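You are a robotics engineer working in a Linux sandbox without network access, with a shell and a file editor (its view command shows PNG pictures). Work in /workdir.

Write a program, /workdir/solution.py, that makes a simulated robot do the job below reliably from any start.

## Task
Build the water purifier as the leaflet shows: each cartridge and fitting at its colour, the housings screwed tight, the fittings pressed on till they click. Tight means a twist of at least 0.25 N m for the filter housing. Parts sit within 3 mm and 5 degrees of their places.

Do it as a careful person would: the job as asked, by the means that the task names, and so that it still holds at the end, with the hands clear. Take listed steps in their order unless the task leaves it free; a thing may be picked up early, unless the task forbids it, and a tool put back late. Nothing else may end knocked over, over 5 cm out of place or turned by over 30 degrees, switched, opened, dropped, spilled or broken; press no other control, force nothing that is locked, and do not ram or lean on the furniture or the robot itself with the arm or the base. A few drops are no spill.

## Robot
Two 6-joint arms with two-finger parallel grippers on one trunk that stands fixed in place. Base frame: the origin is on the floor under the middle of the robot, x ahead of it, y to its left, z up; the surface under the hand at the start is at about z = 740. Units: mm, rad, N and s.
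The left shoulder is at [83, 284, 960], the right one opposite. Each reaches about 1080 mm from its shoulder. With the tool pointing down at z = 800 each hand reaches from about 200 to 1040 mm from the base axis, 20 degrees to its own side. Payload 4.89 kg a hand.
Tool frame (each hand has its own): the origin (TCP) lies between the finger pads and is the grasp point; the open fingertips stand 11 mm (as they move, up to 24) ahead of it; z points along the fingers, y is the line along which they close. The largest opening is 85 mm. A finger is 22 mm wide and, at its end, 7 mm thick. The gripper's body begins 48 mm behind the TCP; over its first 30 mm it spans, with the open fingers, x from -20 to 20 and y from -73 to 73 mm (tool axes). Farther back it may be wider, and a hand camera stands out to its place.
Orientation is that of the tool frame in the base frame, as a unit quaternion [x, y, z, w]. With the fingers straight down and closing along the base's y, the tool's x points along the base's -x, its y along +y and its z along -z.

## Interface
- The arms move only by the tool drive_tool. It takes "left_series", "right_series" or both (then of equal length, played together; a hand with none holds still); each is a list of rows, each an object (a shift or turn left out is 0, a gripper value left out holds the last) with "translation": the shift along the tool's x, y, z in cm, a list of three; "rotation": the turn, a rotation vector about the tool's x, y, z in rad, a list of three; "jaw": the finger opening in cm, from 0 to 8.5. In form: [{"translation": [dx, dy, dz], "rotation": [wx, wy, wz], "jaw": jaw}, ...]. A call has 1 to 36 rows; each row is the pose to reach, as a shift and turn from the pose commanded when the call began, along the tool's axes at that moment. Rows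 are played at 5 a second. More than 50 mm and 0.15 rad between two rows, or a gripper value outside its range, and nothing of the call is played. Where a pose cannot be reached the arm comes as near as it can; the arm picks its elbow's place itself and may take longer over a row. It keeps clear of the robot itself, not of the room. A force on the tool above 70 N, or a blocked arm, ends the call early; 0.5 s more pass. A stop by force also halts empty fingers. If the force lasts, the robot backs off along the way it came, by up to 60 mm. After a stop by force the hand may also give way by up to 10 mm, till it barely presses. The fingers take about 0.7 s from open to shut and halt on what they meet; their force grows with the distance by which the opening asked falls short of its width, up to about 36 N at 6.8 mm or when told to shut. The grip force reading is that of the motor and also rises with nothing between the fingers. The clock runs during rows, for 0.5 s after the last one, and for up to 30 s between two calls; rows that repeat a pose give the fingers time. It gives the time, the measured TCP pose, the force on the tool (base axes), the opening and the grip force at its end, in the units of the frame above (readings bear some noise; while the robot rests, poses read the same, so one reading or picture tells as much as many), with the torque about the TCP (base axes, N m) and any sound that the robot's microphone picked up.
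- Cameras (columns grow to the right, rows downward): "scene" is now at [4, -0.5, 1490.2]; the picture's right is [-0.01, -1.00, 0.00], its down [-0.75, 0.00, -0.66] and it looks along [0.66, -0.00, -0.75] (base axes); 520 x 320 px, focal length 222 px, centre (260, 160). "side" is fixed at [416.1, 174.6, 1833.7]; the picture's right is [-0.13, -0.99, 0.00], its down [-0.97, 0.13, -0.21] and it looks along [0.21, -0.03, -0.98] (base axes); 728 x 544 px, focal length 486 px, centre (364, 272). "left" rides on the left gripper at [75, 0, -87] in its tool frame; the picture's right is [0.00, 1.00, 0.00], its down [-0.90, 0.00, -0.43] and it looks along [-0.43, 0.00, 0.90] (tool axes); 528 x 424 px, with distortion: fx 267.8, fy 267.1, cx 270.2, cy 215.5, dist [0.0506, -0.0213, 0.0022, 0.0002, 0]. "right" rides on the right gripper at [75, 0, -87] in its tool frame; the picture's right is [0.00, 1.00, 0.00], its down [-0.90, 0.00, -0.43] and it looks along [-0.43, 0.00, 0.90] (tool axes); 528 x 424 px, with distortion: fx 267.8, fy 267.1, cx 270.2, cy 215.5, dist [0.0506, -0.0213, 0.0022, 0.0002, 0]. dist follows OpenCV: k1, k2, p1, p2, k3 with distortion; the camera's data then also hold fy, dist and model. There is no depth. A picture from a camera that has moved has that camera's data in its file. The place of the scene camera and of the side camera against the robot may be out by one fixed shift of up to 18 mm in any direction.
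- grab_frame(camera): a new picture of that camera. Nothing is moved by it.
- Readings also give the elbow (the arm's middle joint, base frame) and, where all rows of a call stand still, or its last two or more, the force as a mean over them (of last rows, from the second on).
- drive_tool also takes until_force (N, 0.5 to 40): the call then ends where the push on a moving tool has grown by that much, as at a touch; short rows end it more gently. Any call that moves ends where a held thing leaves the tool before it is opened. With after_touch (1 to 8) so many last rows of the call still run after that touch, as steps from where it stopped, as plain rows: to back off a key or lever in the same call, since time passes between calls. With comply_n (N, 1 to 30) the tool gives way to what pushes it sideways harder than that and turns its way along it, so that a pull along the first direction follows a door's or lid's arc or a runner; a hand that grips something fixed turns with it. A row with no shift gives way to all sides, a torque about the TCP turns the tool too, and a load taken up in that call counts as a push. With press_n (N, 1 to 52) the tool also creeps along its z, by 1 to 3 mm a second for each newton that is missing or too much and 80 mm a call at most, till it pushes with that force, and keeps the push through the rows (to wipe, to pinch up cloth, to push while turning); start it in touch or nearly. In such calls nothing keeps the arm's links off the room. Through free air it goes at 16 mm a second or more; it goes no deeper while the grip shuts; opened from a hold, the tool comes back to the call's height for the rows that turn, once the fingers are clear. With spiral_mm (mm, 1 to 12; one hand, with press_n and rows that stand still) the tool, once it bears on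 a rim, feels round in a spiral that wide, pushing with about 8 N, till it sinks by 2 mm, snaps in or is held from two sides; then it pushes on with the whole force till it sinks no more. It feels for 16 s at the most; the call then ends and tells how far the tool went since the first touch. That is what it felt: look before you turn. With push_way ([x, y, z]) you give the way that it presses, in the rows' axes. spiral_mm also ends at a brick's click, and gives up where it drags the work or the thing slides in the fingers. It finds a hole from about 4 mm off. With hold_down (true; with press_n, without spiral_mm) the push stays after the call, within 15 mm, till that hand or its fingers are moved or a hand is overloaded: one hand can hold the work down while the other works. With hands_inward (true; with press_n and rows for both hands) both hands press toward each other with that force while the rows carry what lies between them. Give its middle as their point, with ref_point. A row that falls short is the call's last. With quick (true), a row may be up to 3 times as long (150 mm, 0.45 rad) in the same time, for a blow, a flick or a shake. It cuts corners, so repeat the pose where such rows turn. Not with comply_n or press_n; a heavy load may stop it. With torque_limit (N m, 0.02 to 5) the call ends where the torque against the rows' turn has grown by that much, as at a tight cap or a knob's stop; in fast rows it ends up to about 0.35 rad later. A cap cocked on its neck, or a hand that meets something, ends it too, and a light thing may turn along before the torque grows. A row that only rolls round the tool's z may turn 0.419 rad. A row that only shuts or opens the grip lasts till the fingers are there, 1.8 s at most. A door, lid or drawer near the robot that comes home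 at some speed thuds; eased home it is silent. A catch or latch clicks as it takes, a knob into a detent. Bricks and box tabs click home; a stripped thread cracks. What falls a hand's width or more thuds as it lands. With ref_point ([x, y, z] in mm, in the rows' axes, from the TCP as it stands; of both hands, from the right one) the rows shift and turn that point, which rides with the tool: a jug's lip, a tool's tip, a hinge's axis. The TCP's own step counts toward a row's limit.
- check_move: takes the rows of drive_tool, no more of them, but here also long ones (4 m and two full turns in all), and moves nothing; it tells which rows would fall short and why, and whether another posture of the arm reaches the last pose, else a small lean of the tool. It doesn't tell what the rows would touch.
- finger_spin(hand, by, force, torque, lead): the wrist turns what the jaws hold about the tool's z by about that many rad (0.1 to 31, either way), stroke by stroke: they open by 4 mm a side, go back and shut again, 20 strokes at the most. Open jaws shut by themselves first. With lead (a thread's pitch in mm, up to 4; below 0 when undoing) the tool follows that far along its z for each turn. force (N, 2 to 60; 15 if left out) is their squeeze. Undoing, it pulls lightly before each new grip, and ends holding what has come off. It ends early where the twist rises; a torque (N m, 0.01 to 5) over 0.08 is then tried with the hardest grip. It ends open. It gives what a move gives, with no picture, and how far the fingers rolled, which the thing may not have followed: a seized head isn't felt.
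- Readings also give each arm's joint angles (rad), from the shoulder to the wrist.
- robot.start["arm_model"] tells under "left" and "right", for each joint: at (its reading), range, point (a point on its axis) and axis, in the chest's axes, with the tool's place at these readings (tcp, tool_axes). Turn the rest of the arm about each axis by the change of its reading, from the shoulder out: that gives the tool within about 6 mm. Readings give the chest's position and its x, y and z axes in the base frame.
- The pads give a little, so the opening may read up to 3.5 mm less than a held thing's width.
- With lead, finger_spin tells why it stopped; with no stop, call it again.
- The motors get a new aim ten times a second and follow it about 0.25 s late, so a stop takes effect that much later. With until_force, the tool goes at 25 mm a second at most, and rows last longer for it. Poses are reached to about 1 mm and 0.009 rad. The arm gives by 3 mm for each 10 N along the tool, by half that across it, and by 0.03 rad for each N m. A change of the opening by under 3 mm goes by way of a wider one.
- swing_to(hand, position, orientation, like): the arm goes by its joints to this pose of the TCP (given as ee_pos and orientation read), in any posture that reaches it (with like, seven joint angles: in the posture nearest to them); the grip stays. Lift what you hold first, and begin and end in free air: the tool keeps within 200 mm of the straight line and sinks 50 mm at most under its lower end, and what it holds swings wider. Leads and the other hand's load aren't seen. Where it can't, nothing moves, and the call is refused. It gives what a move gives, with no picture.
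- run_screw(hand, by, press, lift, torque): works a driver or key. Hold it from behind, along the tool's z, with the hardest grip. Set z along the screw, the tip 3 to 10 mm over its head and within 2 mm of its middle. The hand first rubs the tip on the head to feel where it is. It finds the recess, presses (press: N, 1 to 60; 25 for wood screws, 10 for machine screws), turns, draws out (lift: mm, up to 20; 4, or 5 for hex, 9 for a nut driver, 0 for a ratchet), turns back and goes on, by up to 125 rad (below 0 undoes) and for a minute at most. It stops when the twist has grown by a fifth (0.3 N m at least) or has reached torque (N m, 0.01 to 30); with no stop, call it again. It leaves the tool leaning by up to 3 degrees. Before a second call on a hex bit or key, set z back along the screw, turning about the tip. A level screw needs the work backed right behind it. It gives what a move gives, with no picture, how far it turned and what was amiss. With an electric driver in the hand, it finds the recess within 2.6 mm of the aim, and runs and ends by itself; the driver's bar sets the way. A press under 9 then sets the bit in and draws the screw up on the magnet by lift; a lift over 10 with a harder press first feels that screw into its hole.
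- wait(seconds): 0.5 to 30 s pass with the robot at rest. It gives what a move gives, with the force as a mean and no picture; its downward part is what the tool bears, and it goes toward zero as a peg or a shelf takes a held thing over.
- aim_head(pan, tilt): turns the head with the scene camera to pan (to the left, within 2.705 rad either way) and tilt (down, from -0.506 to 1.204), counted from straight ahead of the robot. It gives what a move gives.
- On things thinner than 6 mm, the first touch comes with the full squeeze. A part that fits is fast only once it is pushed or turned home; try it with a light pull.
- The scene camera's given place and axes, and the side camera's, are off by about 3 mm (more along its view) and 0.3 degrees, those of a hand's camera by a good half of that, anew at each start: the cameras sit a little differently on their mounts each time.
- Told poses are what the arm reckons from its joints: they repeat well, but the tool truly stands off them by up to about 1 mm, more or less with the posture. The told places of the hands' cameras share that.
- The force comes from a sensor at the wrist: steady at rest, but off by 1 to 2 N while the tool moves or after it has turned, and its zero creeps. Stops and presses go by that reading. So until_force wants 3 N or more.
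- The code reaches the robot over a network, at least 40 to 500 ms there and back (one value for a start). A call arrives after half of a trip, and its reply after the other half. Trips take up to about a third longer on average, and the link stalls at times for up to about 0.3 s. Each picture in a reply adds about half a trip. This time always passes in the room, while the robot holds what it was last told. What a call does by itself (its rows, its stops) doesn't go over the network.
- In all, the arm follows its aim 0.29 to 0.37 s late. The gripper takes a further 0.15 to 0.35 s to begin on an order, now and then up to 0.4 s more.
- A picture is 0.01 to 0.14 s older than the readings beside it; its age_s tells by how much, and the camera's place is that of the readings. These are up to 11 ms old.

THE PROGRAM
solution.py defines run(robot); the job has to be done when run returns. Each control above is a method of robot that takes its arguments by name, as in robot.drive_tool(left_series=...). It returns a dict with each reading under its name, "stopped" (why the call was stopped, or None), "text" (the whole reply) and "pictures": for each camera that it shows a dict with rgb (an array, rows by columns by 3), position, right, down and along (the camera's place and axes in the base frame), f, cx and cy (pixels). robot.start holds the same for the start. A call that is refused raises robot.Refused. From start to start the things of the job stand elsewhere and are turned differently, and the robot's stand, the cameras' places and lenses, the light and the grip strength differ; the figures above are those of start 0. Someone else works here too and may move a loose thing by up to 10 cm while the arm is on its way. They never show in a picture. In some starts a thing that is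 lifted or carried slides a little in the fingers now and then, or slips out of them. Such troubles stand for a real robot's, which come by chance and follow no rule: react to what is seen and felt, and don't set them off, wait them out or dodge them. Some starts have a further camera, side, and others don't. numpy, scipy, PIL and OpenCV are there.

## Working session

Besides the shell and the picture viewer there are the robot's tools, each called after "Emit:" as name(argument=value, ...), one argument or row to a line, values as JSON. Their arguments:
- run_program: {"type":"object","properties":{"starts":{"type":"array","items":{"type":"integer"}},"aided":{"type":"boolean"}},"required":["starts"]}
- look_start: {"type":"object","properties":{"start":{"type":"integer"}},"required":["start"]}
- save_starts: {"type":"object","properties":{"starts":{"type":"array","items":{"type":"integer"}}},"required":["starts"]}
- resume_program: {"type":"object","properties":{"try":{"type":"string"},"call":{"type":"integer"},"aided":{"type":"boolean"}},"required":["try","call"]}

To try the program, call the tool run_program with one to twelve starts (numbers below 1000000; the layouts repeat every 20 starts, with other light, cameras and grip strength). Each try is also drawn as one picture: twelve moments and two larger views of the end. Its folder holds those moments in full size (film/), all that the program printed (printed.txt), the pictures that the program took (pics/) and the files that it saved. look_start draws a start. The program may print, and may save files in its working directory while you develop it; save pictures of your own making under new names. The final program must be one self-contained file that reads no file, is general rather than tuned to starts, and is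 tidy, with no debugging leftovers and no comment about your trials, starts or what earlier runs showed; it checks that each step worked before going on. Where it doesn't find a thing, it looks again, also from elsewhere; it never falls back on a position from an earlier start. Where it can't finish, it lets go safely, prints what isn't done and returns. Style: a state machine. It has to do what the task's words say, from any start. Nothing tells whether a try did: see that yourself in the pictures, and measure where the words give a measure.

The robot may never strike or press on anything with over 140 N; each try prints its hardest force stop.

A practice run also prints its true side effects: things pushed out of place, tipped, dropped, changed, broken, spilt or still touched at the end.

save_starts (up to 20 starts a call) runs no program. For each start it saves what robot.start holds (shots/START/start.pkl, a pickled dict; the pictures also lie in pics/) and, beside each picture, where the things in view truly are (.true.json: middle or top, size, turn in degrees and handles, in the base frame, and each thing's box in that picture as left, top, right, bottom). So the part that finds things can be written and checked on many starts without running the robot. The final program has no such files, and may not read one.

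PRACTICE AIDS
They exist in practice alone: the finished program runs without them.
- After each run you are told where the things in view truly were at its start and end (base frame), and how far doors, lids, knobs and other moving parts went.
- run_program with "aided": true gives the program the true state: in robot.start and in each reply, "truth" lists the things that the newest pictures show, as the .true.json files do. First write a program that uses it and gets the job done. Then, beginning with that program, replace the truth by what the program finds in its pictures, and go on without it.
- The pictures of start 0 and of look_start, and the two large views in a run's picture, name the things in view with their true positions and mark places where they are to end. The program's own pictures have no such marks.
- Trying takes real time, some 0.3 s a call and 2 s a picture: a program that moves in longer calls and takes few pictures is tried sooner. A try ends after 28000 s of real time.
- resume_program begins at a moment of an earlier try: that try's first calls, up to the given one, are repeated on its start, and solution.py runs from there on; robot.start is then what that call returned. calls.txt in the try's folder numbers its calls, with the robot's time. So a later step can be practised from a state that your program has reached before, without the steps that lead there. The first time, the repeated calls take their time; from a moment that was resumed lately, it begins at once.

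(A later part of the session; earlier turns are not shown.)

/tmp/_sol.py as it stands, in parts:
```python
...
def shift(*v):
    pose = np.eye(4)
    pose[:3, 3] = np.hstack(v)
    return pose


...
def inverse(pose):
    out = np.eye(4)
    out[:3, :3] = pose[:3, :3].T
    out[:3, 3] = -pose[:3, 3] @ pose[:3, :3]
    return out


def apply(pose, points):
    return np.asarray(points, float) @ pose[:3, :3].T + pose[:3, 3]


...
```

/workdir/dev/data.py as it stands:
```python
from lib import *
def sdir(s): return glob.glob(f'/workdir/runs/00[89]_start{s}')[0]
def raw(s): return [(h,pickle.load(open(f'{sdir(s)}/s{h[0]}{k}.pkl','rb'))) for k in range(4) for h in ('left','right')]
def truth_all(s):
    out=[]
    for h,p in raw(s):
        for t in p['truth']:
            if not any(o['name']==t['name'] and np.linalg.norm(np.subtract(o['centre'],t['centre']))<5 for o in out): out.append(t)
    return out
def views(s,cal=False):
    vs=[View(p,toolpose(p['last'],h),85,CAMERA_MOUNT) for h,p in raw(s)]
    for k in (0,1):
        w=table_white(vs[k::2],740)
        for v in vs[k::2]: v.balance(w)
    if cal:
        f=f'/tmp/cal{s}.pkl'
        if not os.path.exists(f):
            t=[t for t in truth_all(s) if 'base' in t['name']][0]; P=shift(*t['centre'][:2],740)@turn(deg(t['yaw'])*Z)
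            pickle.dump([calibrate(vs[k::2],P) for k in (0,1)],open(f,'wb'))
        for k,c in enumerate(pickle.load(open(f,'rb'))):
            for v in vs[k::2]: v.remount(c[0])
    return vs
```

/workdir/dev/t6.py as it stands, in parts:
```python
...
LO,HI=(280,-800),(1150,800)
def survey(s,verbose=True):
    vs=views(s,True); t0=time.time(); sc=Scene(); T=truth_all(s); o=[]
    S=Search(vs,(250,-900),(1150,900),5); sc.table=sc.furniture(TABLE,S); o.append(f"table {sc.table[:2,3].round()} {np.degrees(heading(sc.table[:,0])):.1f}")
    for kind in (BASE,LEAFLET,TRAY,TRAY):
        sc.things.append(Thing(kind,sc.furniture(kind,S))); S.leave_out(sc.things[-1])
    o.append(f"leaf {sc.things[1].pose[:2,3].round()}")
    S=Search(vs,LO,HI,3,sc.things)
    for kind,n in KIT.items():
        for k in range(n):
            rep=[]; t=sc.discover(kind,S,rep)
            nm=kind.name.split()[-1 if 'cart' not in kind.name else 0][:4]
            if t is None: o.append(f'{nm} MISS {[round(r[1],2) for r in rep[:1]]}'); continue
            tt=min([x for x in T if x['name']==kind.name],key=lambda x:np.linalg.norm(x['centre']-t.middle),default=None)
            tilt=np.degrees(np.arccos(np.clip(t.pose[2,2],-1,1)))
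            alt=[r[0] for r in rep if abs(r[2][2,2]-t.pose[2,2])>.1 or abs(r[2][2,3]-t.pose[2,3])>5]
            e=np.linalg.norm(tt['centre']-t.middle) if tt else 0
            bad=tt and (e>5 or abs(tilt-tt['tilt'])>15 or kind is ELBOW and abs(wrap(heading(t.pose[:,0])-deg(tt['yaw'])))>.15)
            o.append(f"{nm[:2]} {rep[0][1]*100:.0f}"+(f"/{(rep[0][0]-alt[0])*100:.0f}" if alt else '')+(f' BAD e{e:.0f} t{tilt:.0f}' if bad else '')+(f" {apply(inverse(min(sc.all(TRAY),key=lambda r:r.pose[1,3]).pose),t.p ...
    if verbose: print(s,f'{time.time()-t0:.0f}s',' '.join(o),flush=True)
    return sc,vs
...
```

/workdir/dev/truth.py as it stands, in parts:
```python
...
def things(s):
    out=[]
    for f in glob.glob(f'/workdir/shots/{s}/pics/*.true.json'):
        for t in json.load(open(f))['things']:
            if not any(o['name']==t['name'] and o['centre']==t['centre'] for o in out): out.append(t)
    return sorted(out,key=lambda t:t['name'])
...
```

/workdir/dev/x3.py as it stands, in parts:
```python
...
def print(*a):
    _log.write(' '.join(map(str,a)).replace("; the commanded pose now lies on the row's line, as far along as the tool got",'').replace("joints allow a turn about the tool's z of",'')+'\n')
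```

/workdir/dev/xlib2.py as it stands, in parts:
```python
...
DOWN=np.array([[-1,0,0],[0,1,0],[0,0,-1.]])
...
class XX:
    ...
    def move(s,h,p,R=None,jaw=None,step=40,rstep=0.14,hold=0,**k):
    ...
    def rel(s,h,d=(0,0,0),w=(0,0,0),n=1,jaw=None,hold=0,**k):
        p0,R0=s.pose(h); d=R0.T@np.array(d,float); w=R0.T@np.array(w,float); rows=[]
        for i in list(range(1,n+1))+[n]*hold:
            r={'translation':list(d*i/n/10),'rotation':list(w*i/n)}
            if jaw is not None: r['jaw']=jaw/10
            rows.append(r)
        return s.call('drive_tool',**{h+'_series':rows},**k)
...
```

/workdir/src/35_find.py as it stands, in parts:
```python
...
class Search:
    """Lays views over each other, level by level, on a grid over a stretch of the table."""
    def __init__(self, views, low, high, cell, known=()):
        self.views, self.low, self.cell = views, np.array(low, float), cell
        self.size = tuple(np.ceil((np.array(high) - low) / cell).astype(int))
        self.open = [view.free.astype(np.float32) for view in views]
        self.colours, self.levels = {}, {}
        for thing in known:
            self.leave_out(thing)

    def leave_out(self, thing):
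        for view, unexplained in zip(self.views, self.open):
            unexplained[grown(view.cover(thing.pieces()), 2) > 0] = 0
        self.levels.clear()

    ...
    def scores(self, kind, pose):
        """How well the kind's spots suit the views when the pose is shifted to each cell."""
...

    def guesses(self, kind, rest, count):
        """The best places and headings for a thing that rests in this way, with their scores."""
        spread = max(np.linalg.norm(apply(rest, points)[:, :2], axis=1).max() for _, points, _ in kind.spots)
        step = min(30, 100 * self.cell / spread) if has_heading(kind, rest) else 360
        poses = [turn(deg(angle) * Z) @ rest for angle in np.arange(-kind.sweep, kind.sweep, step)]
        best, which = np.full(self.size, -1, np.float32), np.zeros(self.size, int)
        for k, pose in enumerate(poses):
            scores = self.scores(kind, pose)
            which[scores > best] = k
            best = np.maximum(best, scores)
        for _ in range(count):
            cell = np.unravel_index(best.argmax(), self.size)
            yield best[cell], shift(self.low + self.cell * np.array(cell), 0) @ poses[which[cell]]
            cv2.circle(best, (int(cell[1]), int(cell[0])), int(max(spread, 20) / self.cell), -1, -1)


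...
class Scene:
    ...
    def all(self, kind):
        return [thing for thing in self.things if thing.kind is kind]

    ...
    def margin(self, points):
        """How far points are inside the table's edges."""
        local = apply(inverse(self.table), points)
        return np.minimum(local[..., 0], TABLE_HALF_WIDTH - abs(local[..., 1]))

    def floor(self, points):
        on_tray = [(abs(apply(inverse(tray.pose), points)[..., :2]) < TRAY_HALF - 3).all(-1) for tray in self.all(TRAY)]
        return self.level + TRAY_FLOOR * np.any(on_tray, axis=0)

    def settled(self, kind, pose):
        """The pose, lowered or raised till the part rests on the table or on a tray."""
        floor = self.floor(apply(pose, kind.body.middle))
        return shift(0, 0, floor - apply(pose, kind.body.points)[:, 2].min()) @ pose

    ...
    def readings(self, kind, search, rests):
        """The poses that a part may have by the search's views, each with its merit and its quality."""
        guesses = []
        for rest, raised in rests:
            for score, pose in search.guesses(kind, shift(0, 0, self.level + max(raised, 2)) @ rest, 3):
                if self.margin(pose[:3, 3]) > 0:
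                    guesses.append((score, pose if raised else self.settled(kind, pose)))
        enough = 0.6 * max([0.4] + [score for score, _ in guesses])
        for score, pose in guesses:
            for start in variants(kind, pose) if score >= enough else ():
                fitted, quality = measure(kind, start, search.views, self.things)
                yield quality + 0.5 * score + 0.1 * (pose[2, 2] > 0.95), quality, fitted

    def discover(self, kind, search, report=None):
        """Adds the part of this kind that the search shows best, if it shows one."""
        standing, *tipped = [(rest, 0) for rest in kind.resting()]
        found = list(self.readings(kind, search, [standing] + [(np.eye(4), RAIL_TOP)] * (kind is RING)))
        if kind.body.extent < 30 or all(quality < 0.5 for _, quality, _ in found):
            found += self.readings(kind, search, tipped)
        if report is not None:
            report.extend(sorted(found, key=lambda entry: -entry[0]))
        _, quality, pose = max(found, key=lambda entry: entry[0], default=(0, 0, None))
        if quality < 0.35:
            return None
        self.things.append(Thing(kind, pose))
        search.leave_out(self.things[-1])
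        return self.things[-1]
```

View /workdir/pics/a.png

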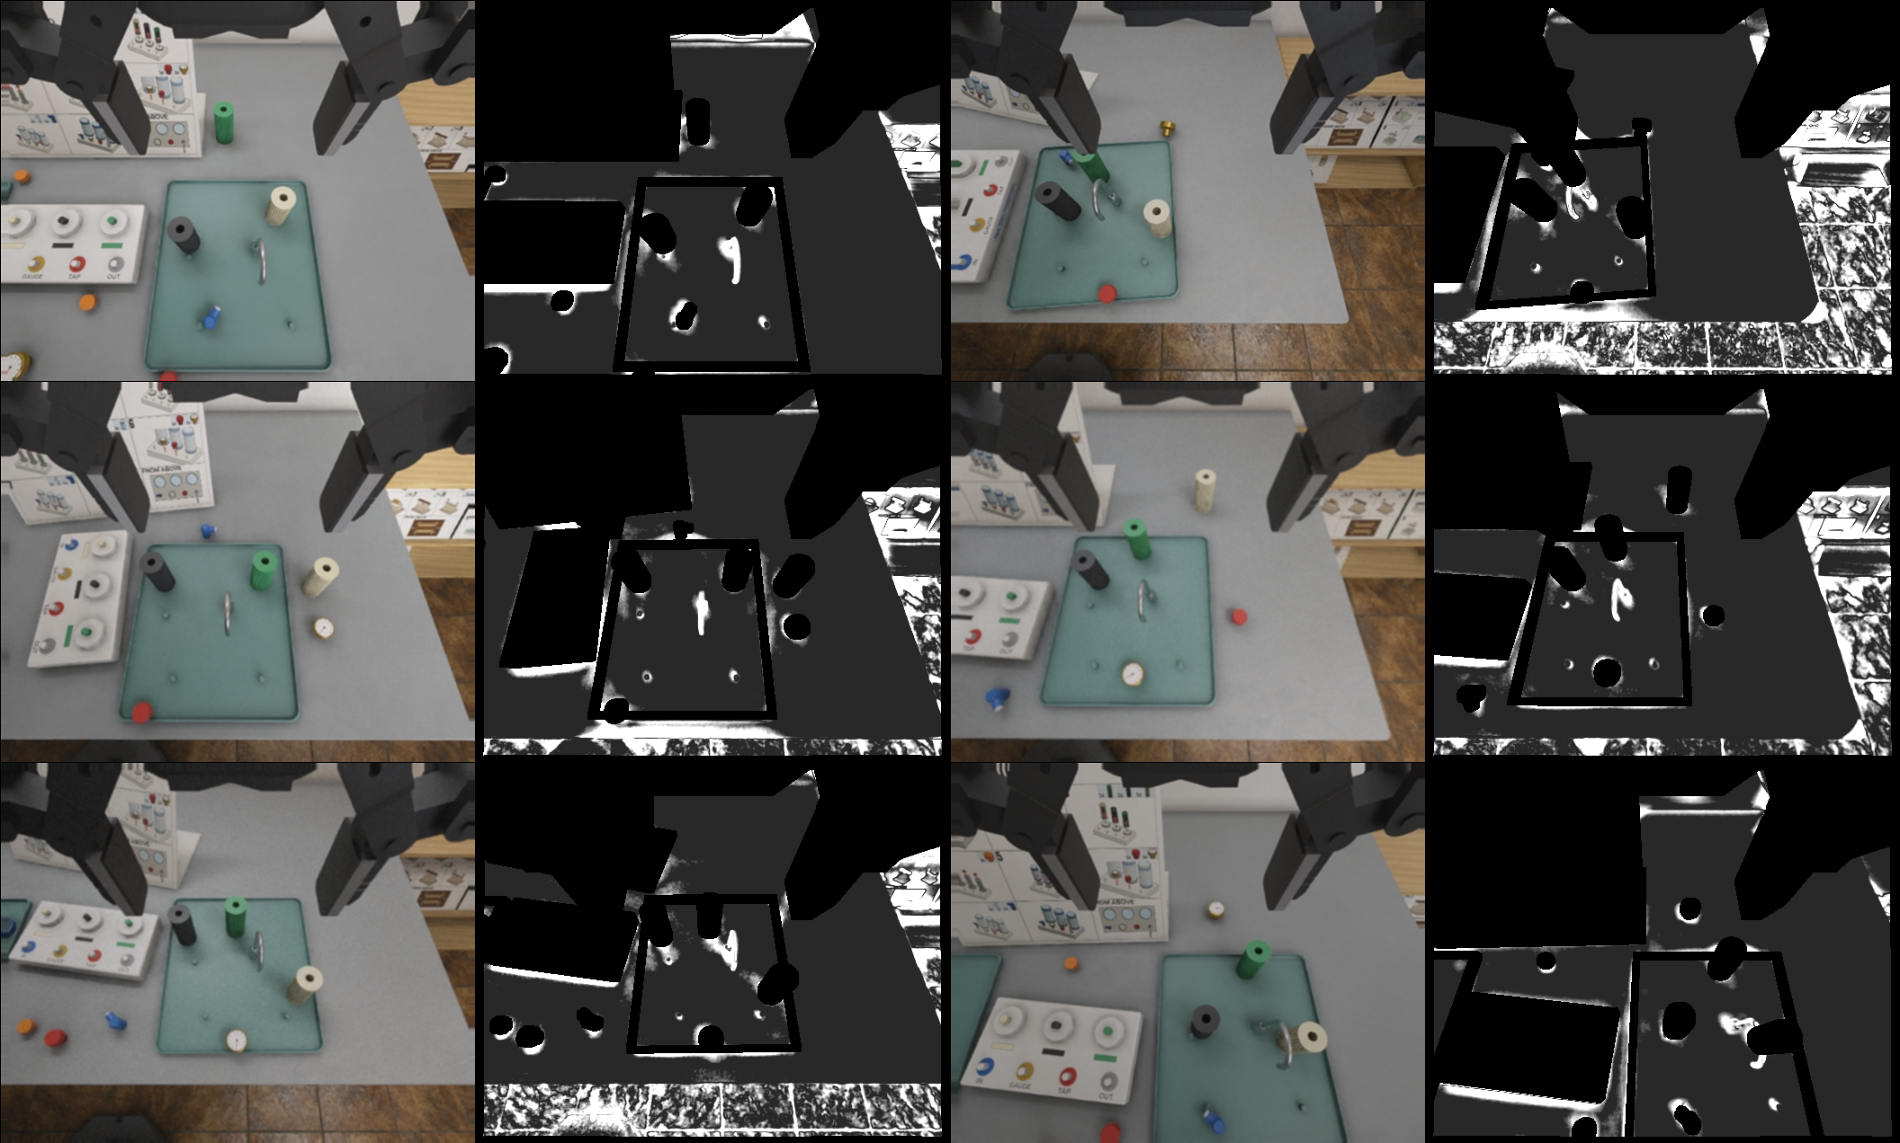

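```bash
cd /workdir && python - <<'EOF'
s=open('/workdir/src/35_find.py').read()
s=s.replace('''    def guesses(self, kind, rest, count):
        """The best places and headings for a thing that rests in this way, with their scores."""''','''    def guesses(self, kind, rest, count, allowed=True):
        """The best allowed cells and headings for a thing that rests in this way, with their scores."""''')
s=s.replace('''        for _ in range(count):
            cell = np''','''        best *= allowed
        for _ in range(count):
            cell = np''')
s=s.replace("yield best[cell], shift(self.low + self.cell * np.array(cell), 0) @ poses[which[cell]]","yield best[cell], shift(self.points[cell]) @ poses[which[cell]]")
s=s.replace("        self.open = [","        self.points = np.dstack([*(self.low[:, None, None] + cell * np.indices(self.size)), np.zeros(self.size)])\n        self.open = [")
s=s.replace('''            for score, pose in search.guesses(kind, shift(0, 0, self.level + max(raised, 2)) @ rest, 3):
                if self.margin(pose[:3, 3]) > 0:
                    guesses.append((score, pose if raised else self.settled(kind, pose)))
''','''            propped = raised or kind is SPOUT and rest[2, 2] > 0.95
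            allowed = self.on_tray(search.points, 25) if propped else self.margin(search.points) > 0
            start = shift(0, 0, self.level + max(raised, 2)) @ rest
            for score, pose in search.guesses(kind, start, 8 if kind is SPOUT else 3, allowed):
                guesses.append((score, pose if raised else self.settled(kind, pose)))
''')
s=s.replace('''    def floor(self, points):
        on_tray = [(abs(apply(inverse(tray.pose), points)[..., :2]) < TRAY_HALF - 3).all(-1) for tray in self.all(TRAY)]
        return self.level + TRAY_FLOOR * np.any(on_tray, axis=0)
''','''    def on_tray(self, points, inside):
        return np.any([(abs(apply(inverse(tray.pose), points)[..., :2]) < TRAY_HALF - inside).all(-1)
                       for tray in self.all(TRAY)], axis=0)

    def floor(self, points):
        return self.level + TRAY_FLOOR * self.on_tray(points, 3)
''')
s=s.replace('''        standing, *tipped =''','''        for tray in self.all(TRAY) if kind is SPOUT else ():
            search.leave_out(tray)
        standing, *tipped =''')
open('/workdir/src/35_find.py','w').write(s)
s=open('/workdir/dev/t6.py').read()
s=s.replace("S=Search(vs,LO,HI,3,sc.things)","S=Search(vs,LO,HI,3,sc.things[:2])")
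open('/workdir/dev/t6.py','w').write(s)
EOF
cd dev && export OMP_NUM_THREADS=1 && python t6.py | sed 's/table.* kn /kn /'
```

```text
21 11s kn 73/11 bu 83/42 bu 78/36 bu 77/43 ga 72/67 el 68/28 ri 80/42 ri 82/42 ri 79/40 sp 60 [ 19. -29.] -90 t0
22 13s kn 89/61 bu 90/42 bu 89/40 bu 71/15 ga 80/77 el 89/36 ri 76/44 ri 69/38 ri 71/36 sp 64 [ 19. -32.] -91 t0
23 10s kn 84/60 bu 93/52 bu 84/49 bu 77/46 ga 78/69 el 84/24 ri 71/49 ri 72/49 ri 75 sp 64 [ 18. -31.] -89 t0
24 11s kn 88/66 bu 94/9 bu 92/6 bu 90/52 ga 79/59 el 85/25 ri 81/36 ri 79/35 ri 79/37 sp 56 [ 16. -30.] -91 t0
25 11s kn 88/64 bu 92/43 bu 89/41 bu 89/40 ga 61/28 el 70/32 ri 79/19 ri 73/18 ri 78/16 sp 54 [ 17. -30.] -86 t0
26 13s kn 90/58 bu 88/46 bu 77/36 bu 76/33 ga 79/59 el 88/23 ri 74 ri 65 ri 68 sp 59 [ 18. -31.] -89 t0
27 11s kn 82/34 bu 92/29 bu 93/25 bu 79/31 ga 77/56 el 69/19 ri 77/31 ri 78/31 ri 74/35 sp 61 [ 19. -31.] -89 t0
28 14s kn 87/39 bu 89/49 bu 87/44 bu 81/37 ga 83/67 el 76/24 ri 79 ri 72 ri 71 sp 64 [ 19. -33.] -90 t0
29 14s kn 80/53 bu 91/33 bu 84/28 bu 82/19 ga 90/74 el 90/36 ri 82/51 ri 78/48 ri 77/53 sp 62 [ 18. -30.] -87 t0
30 11s kn 82/53 bu 92/42 bu 91/48 bu 77/35 ga 89/48 el 76/18 ri 75/23 ri 74/22 ri 71/20 sp 50 [ 17. -31.] -93 t0
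31 12s kn 82/54 bu 97/8 bu 87/47 bu 87/44 ga 83/73 el 84/35 ri 81/37 ri 79/36 ri 76/37 sp 52 [ 17. -30.] -89 t0
32 14s kn 76/46 bu 94/32 bu 87/39 bu 86/38 ga 82/77 el 74/25 ri 80/58 ri 78/50 ri 72/40 sp 66 [ 20. -31.] -90 t0
33 14s kn 89/63 bu 94/46 bu 91/43 bu 91/40 ga 88/54 el 84/23 ri 75/36 ri 74/35 ri 71/38 sp 59 [ 16. -30.] -89 t0
34 13s kn 70/34 bu 91/31 bu 90/28 bu 78/20 ga 73/50 el 60/21 ri 74/27 ri 79/33 ri 76/33 sp 63 [ 16. -30.] -89 t0
35 12s kn 80/34 bu 97/45 bu 89/39 bu 87/35 ga 82/59 el 86/38 ri 78/26 ri 74/21 ri 65/20 sp 58 [ 18. -31.] -90 t0
36 11s kn 88/66 bu 88/40 bu 82/37 bu 86/35 ga 87/73 el 71/29 ri 79/31 ri 74/29 ri 76/28 sp 60 [ 18. -31.] -89 t0
37 11s kn 79/48 bu 89/37 bu 89/36 bu 85/48 ga 81/60 el 78/35 ri 73/34 ri 72/34 ri 70/32 sp 58 [ 18. -32.] -90 t0
38 12s kn 90/52 bu 93/37 bu 88/33 bu 76/21 ga 81/73 el 83/30 ri 81/37 ri 78/37 ri 74 sp 55 [ 19. -29.] -91 t0
39 12s kn 86/30 bu 88/25 bu 86/22 bu 78/11 ga 85/53 el 89/24 ri 75/60 ri 76/57 ri 70 sp 57 [ 18. -31.] -90 t0
40 12s kn 76/48 bu 94/45 bu 84/35 bu 77/28 ga 76/55 el 83/35 ri 78/54 ri 77/55 ri 79/55 sp 50 [ 20. -30.] -90 t0
```

```bash
cd /workdir && cat > dev/x5.py <<'EOF'
def run(robot):
    x=XX(robot); h='right'; x.move(h,[600,-300,1050],DOWN)
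    def tr(tag,d,w,n,**k):
        t=x.last['t']; t0=time.time()
        try:
            o=x.rel(h,d,w,n,**k); print(tag,'ok',round(o['t']-t,1),round(time.time()-t0,1),o[h+'_ee_pos'],o[h+'_orientation'],o[h+'_joint angles'][6],o['stopped'])
        except robot.Refused as e: print(tag,'refused',e)
    tr('roll',[0,0,0],[0,0,2],5)
    tr('roll+shift',[100,100,0],[0,0,-2],5)
    tr('roll+shift+tilt.002',[-100,-100,0],[.01,0,2],5)
    tr('roll+tilt.01',[0,0,0],[.05,0,-2],5)
    tr('roll+tilt.04',[0,0,0],[.2,0,2],5)
    x.move(h,[600,-300,1050],DOWN)
    for k in range(3): tr('down',[0,0,-20],[0,0,0],1)
    for k in range(4): tr('side',[.4,0,-2],[0,0,0],1)
    for k in range(4): tr('side',[0,.4,0],[0,0,0],1)
    tr('fast',[0,240,0],[0,0,0],5); tr('rest',[0,0,0],[0,0,0],1)
    tr('fast',[0,-240,0],[0,0,0],5,hold=1); tr('rest',[0,0,0],[0,0,0],1)
EOF
cat dev/xlib2.py dev/x5.py > solution.py
```

```text
(no output)
```

Emit:
run_program(
  starts=[40],
  aided=true,
)

```text
start 40: the program ran to its end; ended at 27 s after 22 calls; force stops 0; side effects: none; picture: runs/010_start40/film.png
truly, at the start (base frame, mm): purifier base middle [670.0, 44.0, 768.0], turned -96.0 degrees; sealing ring middle [583.0, 430.0, 754.0], turned -90.0 degrees; sediment cartridge middle [678.0, -341.0, 789.0], turned -142.0 degrees; top bung middle [492.0, 265.0, 750.0], turned -3.0 degrees; sealing ring middle [583.0, 340.0, 754.0], turned -90.0 degrees; carbon cartridge middle [702.0, -194.0, 789.0], turned -66.0 degrees; top bung middle [528.0, 37.0, 750.0], turned -106.0 degrees; sealing ring middle [583.0, 250.0, 754.0], turned -90.0 degrees; membrane cartridge middle [810.0, -284.0, 789.0], turned 77.0 degrees; top bung middle [821.0, 55.0, 750.0], turned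 159.0 degrees; filter housing middle [746.0, 429.0, 801.0], turned 162.0 degrees; filter housing middle [894.0, 392.0, 797.0], turned -177.0 degrees; filter housing middle [763.0, 315.0, 801.0], turned 135.0 degrees; inlet elbow middle [568.0, -206.0, 760.0], turned -131.0 degrees; pressure gauge middle [940.0, -232.0, 754.0], turned 48.0 degrees; tap knob middle [552.0, -56.0, 753.0], turned 41.0 degrees
truly, at the end (base frame, mm): purifier base middle [670.0, 44.0, 768.0], turned -96.0 degrees; sealing ring middle [583.0, 430.0, 754.0], turned -90.0 degrees; sediment cartridge middle [678.0, -341.0, 789.0], turned -142.0 degrees; top bung middle [492.0, 265.0, 750.0], turned -3.0 degrees; sealing ring middle [583.0, 340.0, 754.0], turned -90.0 degrees; carbon cartridge middle [702.0, -194.0, 789.0], turned -66.0 degrees; top bung middle [528.0, 37.0, 750.0], turned -106.0 degrees; sealing ring middle [583.0, 250.0, 754.0], turned -90.0 degrees; membrane cartridge middle [810.0, -284.0, 789.0], turned 77.0 degrees; top bung middle [821.0, 55.0, 750.0], turned 159.0 degrees; filter housing middle [746.0, 429.0, 801.0], turned 162.0 degrees; filter housing middle [894.0, 392.0, 797.0], turned -177.0 degrees; filter housing middle [763.0, 315.0, 801.0], turned 135.0 degrees; inlet elbow middle [568.0, -206.0, 760.0], turned -131.0 degrees; pressure gauge middle [940.0, -232.0, 754.0], turned 48.0 degrees; tap knob middle [552.0, -56.0, 753.0], turned 41.0 degrees
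roll ok 1.7 1.8 [600.3, -300.3, 1049.5] [0.843, -0.538, 0.001, 0.004] -2.028 None
roll+shift refused row 1 steps farther than a row can; nothing moved
roll+shift+tilt.002 refused row 1 steps farther than a row can; nothing moved
roll+tilt.01 ok 1.8 1.6 [599.7, -299.7, 1049.8] [0.0, 1.0, 0.015, 0.016] -0.04 None
roll+tilt.04 ok 1.7 1.5 [599.4, -299.9, 1049.3] [0.838, -0.535, -0.106, 0.003] -2.082 None
down ok 0.8 0.8 [600.6, -299.8, 1030.1] [0.001, 1.0, -0.003, -0.003] -0.023 None
down ok 0.9 0.8 [600.6, -299.7, 1010.5] [0.0, 1.0, -0.002, -0.002] -0.023 None
down ok 0.9 1.2 [600.5, -299.5, 990.7] [0.0, 1.0, -0.002, -0.003] -0.023 None
side ok 0.9 0.8 [600.5, -299.6, 988.8] [0.0, 1.0, -0.002, -0.002] -0.023 None
side ok 0.9 0.7 [601.8, -299.5, 986.5] [0.0, 1.0, -0.002, -0.002] -0.023 None
side ok 0.9 0.6 [601.7, -299.6, 984.7] [0.0, 1.0, -0.002, -0.002] -0.023 None
side ok 0.9 0.9 [602.5, -299.3, 982.5] [0.0, 1.0, -0.002, -0.002] -0.023 None
side ok 0.9 0.8 [602.5, -299.3, 982.6] [0.0, 1.0, -0.002, -0.002] -0.023 None
side ok 0.9 1.2 [602.5, -299.3, 982.6] [0.0, 1.0, -0.002, -0.002] -0.023 None
side ok 0.9 0.7 [602.6, -298.4, 982.6] [0.0, 1.0, -0.002, -0.002] -0.021 None
side ok 0.9 0.9 [602.6, -298.4, 982.6] [0.0, 1.0, -0.002, -0.002] -0.021 None
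fast ok 2.6 2.2 [602.9, -59.6, 983.1] [0.001, 1.0, -0.002, -0.002] 0.38 None
rest ok 1.8 2.5 [602.7, -58.9, 983.0] [0.0, 1.0, -0.002, -0.002] 0.382 None
fast ok 1.8 1.8 [602.0, -298.9, 982.5] [0.001, 1.0, -0.002, -0.002] -0.021 None
rest ok 0.9 0.8 [601.9, -298.3, 982.5] [0.0, 1.0, -0.002, -0.002] -0.019 None
```

```bash
cd /workdir && ls . src dev runs && wc -l src/*.py && cat src/00_head.py src/10_shapes.py
```

```text
.:
dev
pics
runs
shots
solution.py
src
start0

dev:
cal0.pkl
cal0_left.pkl
cal0_right.pkl
data.py
fitbase.py
fitbase2.py
fitfinger.py
fitparts.py
geo.py
lib.py
models0.py
scene21.pkl
scene22.pkl
scene23.pkl
scene24.pkl
scene25.pkl
scene26.pkl
scene27.pkl
scene28.pkl
scene29.pkl
scene30.pkl
scene31.pkl
scene32.pkl
scene33.pkl
scene34.pkl
scene35.pkl
scene36.pkl
scene37.pkl
scene38.pkl
scene39.pkl
scene40.pkl
t1.py
t2.py
t3.py
t4.py
t5.py
t6.py
t7.py
top.py
truth.py
x1.py
x2.py
x3.py
x3a.py
x3b.py
x3c.py
x4.py
x5.py
xlib.py
xlib2.py

runs:
002_start0
003_start0
004_start0
005_start0
006_start0
007_start0
008_start21
008_start22
008_start23
008_start24
008_start25
008_start26
008_start27
008_start28
008_start29
008_start30
009_start31
009_start32
009_start33
009_start34
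009_start35
009_start36
009_start37
009_start38
009_start39
009_start40
010_start40

src:
00_head.py
10_shapes.py
12_colours.py
15_parts.py
20_grip.py
30_view.py
35_find.py
   81 src/00_head.py
  159 src/10_shapes.py
   45 src/12_colours.py
  193 src/15_parts.py
   42 src/20_grip.py
  194 src/30_view.py
  157 src/35_find.py
  871 total
"""Builds the water purifier: rings, cartridges, bungs, housings, then the four fittings.

Every part is found in the hand cameras by its colour and measured by fitting its outline.
Grasps are chosen against a model of the arm and of all that stands on the table.  A state
machine (class Job) takes one part after another through find, grasp, carry, mount and verify.
Units are mm, rad, N and s; a pose is a 4 x 4 matrix in the base frame.
"""
import itertools
from dataclasses import dataclass, field

import cv2
import numpy as np
from scipy.spatial.transform import Rotation

# ------------------------------------------------------------------ geometry

X, Y, Z = np.eye(3)
deg = np.radians


def unit(v):
    v = np.asarray(v, float)
    return v / np.maximum(np.linalg.norm(v, axis=-1, keepdims=True), 1e-9)


def shift(*v):
    pose = np.eye(4)
    pose[:3, 3] = np.hstack(v)
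    return pose


def turn(rotvec):
    pose = np.eye(4)
    pose[:3, :3] = cv2.Rodrigues(np.asarray(rotvec, float))[0]
    return pose


def inverse(pose):
    out = np.eye(4)
    out[:3, :3] = pose[:3, :3].T
    out[:3, 3] = -pose[:3, 3] @ pose[:3, :3]
    return out


def apply(pose, points):
    return np.asarray(points, float) @ pose[:3, :3].T + pose[:3, 3]


def placed(pose, position):
    out = pose.copy()
    out[:3, 3] = position
    return out


def rotvec_of(pose):
    return Rotation.from_matrix(pose[:3, :3]).as_rotvec()


def wrap(angle):
    return (angle + np.pi) % (2 * np.pi) - np.pi


def heading(v):
    return np.arctan2(v[1], v[0])


def angle_between(a, b):
    return np.arccos(np.clip(unit(a) @ unit(b), -1, 1))


def circle(count):
    a = np.arange(count) * 2 * np.pi / count
    return np.stack([np.cos(a), np.sin(a), 0 * a], 1)


def spaced(a, b, step):
    """Evenly spread points between a and b, the ends left out."""
    a, b = np.asarray(a, float), np.asarray(b, float)
    count = max(1, int(np.linalg.norm(b - a) / step))
    return a + np.multiply.outer((np.arange(count) + 0.5) / count, b - a)


# ------------------------------------------------------------------ shapes
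# A shape gives its distance from points, the convex pieces that it covers in a picture, and the
# edges that an eye sees.  An edge row holds a point, its tangent, the way out of the shape and a
# tint: the mix of red, green and blue that is larger inside than outside (all zero: any change).

ANY = (0, 0, 0)
LIGHT = (0.33, 0.34, 0.33)
DARK = (-0.2, -0.6, -0.2)
ORANGE = (1, 0, -1)
RED = (1, -1, 0)
GREEN = (-0.4, 1.6, -1.2)
BLUE = (-0.3, -1.2, 1.5)
YELLOW = (0.9, 0.5, -1.4)
CREAM = (1.6, 0.2, -1.8)
TEAL = (-1.6, 1, 0.4)


def edge_rows(points, tangents, outward, tint):
    return np.hstack(np.broadcast_arrays(points, tangents, outward, np.asarray(tint, float)))


def outside_distance(excess):
    return np.linalg.norm(np.maximum(excess, 0), axis=-1) + np.minimum(excess.max(-1), 0)


class Turned:
    """A solid of revolution; its profile of (radius, height) runs up the outside."""

    def __init__(self, profile, tint, frame=np.eye(4), hollow=False):
        self.profile, self.tint, self.frame = np.array(profile, float), tint, frame
        self.radius = self.profile[:, 0].max()
        self.bore = self.profile[:, 0].min() if hollow else -self.radius
        self.low, self.high = self.profile[:, 1].min(), self.profile[:, 1].max()
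        first, last = (profile[-1], profile[0]) if hollow else ((0, self.low), (0, self.high))
        runs = unit(np.diff([first, *profile, last], axis=0))
        self.normals = np.stack([runs[:, 1], -runs[:, 0]], 1)
        self.pieces = [apply(frame, np.vstack([r * circle(20) + z * Z for r, z in profile]))]

    def distance(self, points):
        p = apply(inverse(self.frame), points)
        across = abs(np.hypot(p[..., 0], p[..., 1]) - (self.radius + self.bore) / 2)
        along = abs(p[..., 2] - (self.low + self.high) / 2)
        return outside_distance(np.stack([across - (self.radius - self.bore) / 2,
                                          along - (self.high - self.low) / 2], -1))

    def edges(self, eye):
        eye = apply(inverse(self.frame), eye)
        rows = []
        for i, (r, z) in enumerate(self.profile):
            out = circle(int(np.clip(4 * r, 24, 72)))
            points = r * out + z * Z
            below, above = (n[0] * out + n[1] * Z for n in self.normals[i:i + 2])
            rim = (below * (eye - points)).sum(1) * (above * (eye - points)).sum(1) < 0
            rows.append(edge_rows(points, np.cross(Z, out), below + above, self.tint)[rim])
        for (r, z0), (r1, z1) in zip(self.profile, self.profile[1:]):
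            if r == r1 and z1 - z0 > 4 and np.hypot(*eye[:2]) > r:
                for side in (-1, 1):
                    a = heading(eye) + side * np.arccos(r / np.hypot(*eye[:2]))
                    out = np.array([np.cos(a), np.sin(a), 0])
                    line = spaced(r * out + z0 * Z, r * out + z1 * Z, max(2, (z1 - z0) / 20))
                    rows.append(edge_rows(line, Z, out, self.tint))
        return moved_edges(self.frame, np.vstack(rows))


class Tube:
    """A bent pipe along a line of closely spaced points."""
    tint = ANY

    def __init__(self, line, radius):
        self.line, self.radius = line, radius
        self.tangents = unit(np.gradient(line, axis=0))
        ball = radius * unit([p for p in itertools.product((-1, 0, 1), repeat=3) if any(p)])
        self.pieces = [np.vstack([a + ball, b + ball]) for a, b in zip(line[::3], line[3::3])]

    def distance(self, points):
        squares = (points ** 2).sum(-1)[..., None] - 2 * points @ self.line.T + (self.line ** 2).sum(1)
        return np.sqrt(np.maximum(squares.min(-1), 0)) - self.radius

    def edges(self, eye):
        out = unit(np.cross(self.tangents, eye - self.line))
        return np.vstack([edge_rows(self.line + s * self.radius * out, self.tangents, s * out, ANY)
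                          for s in (-1, 1)])


class Block:
    tint = None

    def __init__(self, low, high, frame=np.eye(4)):
        self.frame = frame @ shift(np.add(low, high) / 2)
        self.half = np.subtract(high, low) / 2
        self.pieces = [apply(frame, list(itertools.product(*zip(low, high))))]

    def distance(self, points):
        return outside_distance(abs(apply(inverse(self.frame), points)) - self.half)


class Mark:
    """Edges that are drawn on a surface, seen from the side that the surface faces."""

    def __init__(self, rows, facing):
        self.rows, self.facing = rows, facing

    def edges(self, eye):
        return self.rows[(unit(eye - self.rows[:, :3]) * self.facing).sum(1) > 0.1]


def disc_mark(centre, radius, tint, facing=Z):
    out = circle(int(np.clip(4 * radius, 24, 60)))
    return Mark(edge_rows(centre + radius * out, np.cross(Z, out), out, tint), facing)


def band_mark(radius, height, outward, tint):
    out = circle(72)
    return Mark(edge_rows(radius * out + height * Z, np.cross(Z, out), outward, tint), out)


def oblong_mark(frame, half_x, half_y, tint, step):
    rows = []
    for out, along, reach, length in ((X, Y, half_x, half_y), (Y, X, half_y, half_x)):
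        for s in (-1, 1):
            end = (length - step / 2) * along
            rows.append(edge_rows(s * reach * out + spaced(-end, end, step), along, s * out, tint))
    return Mark(moved_edges(frame, np.vstack(rows)), frame[:3, 2])


def moved_edges(pose, rows):
    rot = pose[:3, :3].T
    return np.hstack([apply(pose, rows[:, :3]), rows[:, 3:6] @ rot, rows[:, 6:9] @ rot, rows[:, 9:]])


class Body:
    """A rigid thing made of solids and marks; its origin is in the middle of its foot."""

    def __init__(self, solids, marks=()):
        self.solids, self.marks = list(solids), list(marks)
        self.tinted = [solid for solid in solids if solid.tint is not None]
        self.pieces = [piece for solid in solids for piece in solid.pieces]
        self.points = np.vstack(self.pieces)
        self.middle = (self.points.min(0) + self.points.max(0)) / 2
        self.half = self.points.max(0) - self.middle
        self.extent = np.linalg.norm(self.points - self.middle, axis=1).max()
        self.height = self.points[:, 2].max()

    def distance(self, points):
        return np.min([solid.distance(points) for solid in self.solids], axis=0)

    def edges(self, eye):
        """The edges that the body itself neither hides nor backs with the same colour."""
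        groups = [shape.edges(eye) for shape in self.tinted + self.marks]
        rows = np.vstack(groups)
        outline = np.arange(len(rows)) < sum(map(len, groups[:len(self.tinted)]))
        steps = np.geomspace(1.5, 1.5 * self.extent, 14)[:, None, None] * unit(eye - rows[:, :3])
        seen = self.distance(rows[:, :3] + steps).min(0) > -1.1
        for solid in self.tinted:
            backed = solid.distance(rows[:, :3] - steps).min(0) < -1.6
            seen &= ~(outline & backed & (rows[:, 9:] == solid.tint).all(1))
        return rows[seen]
```

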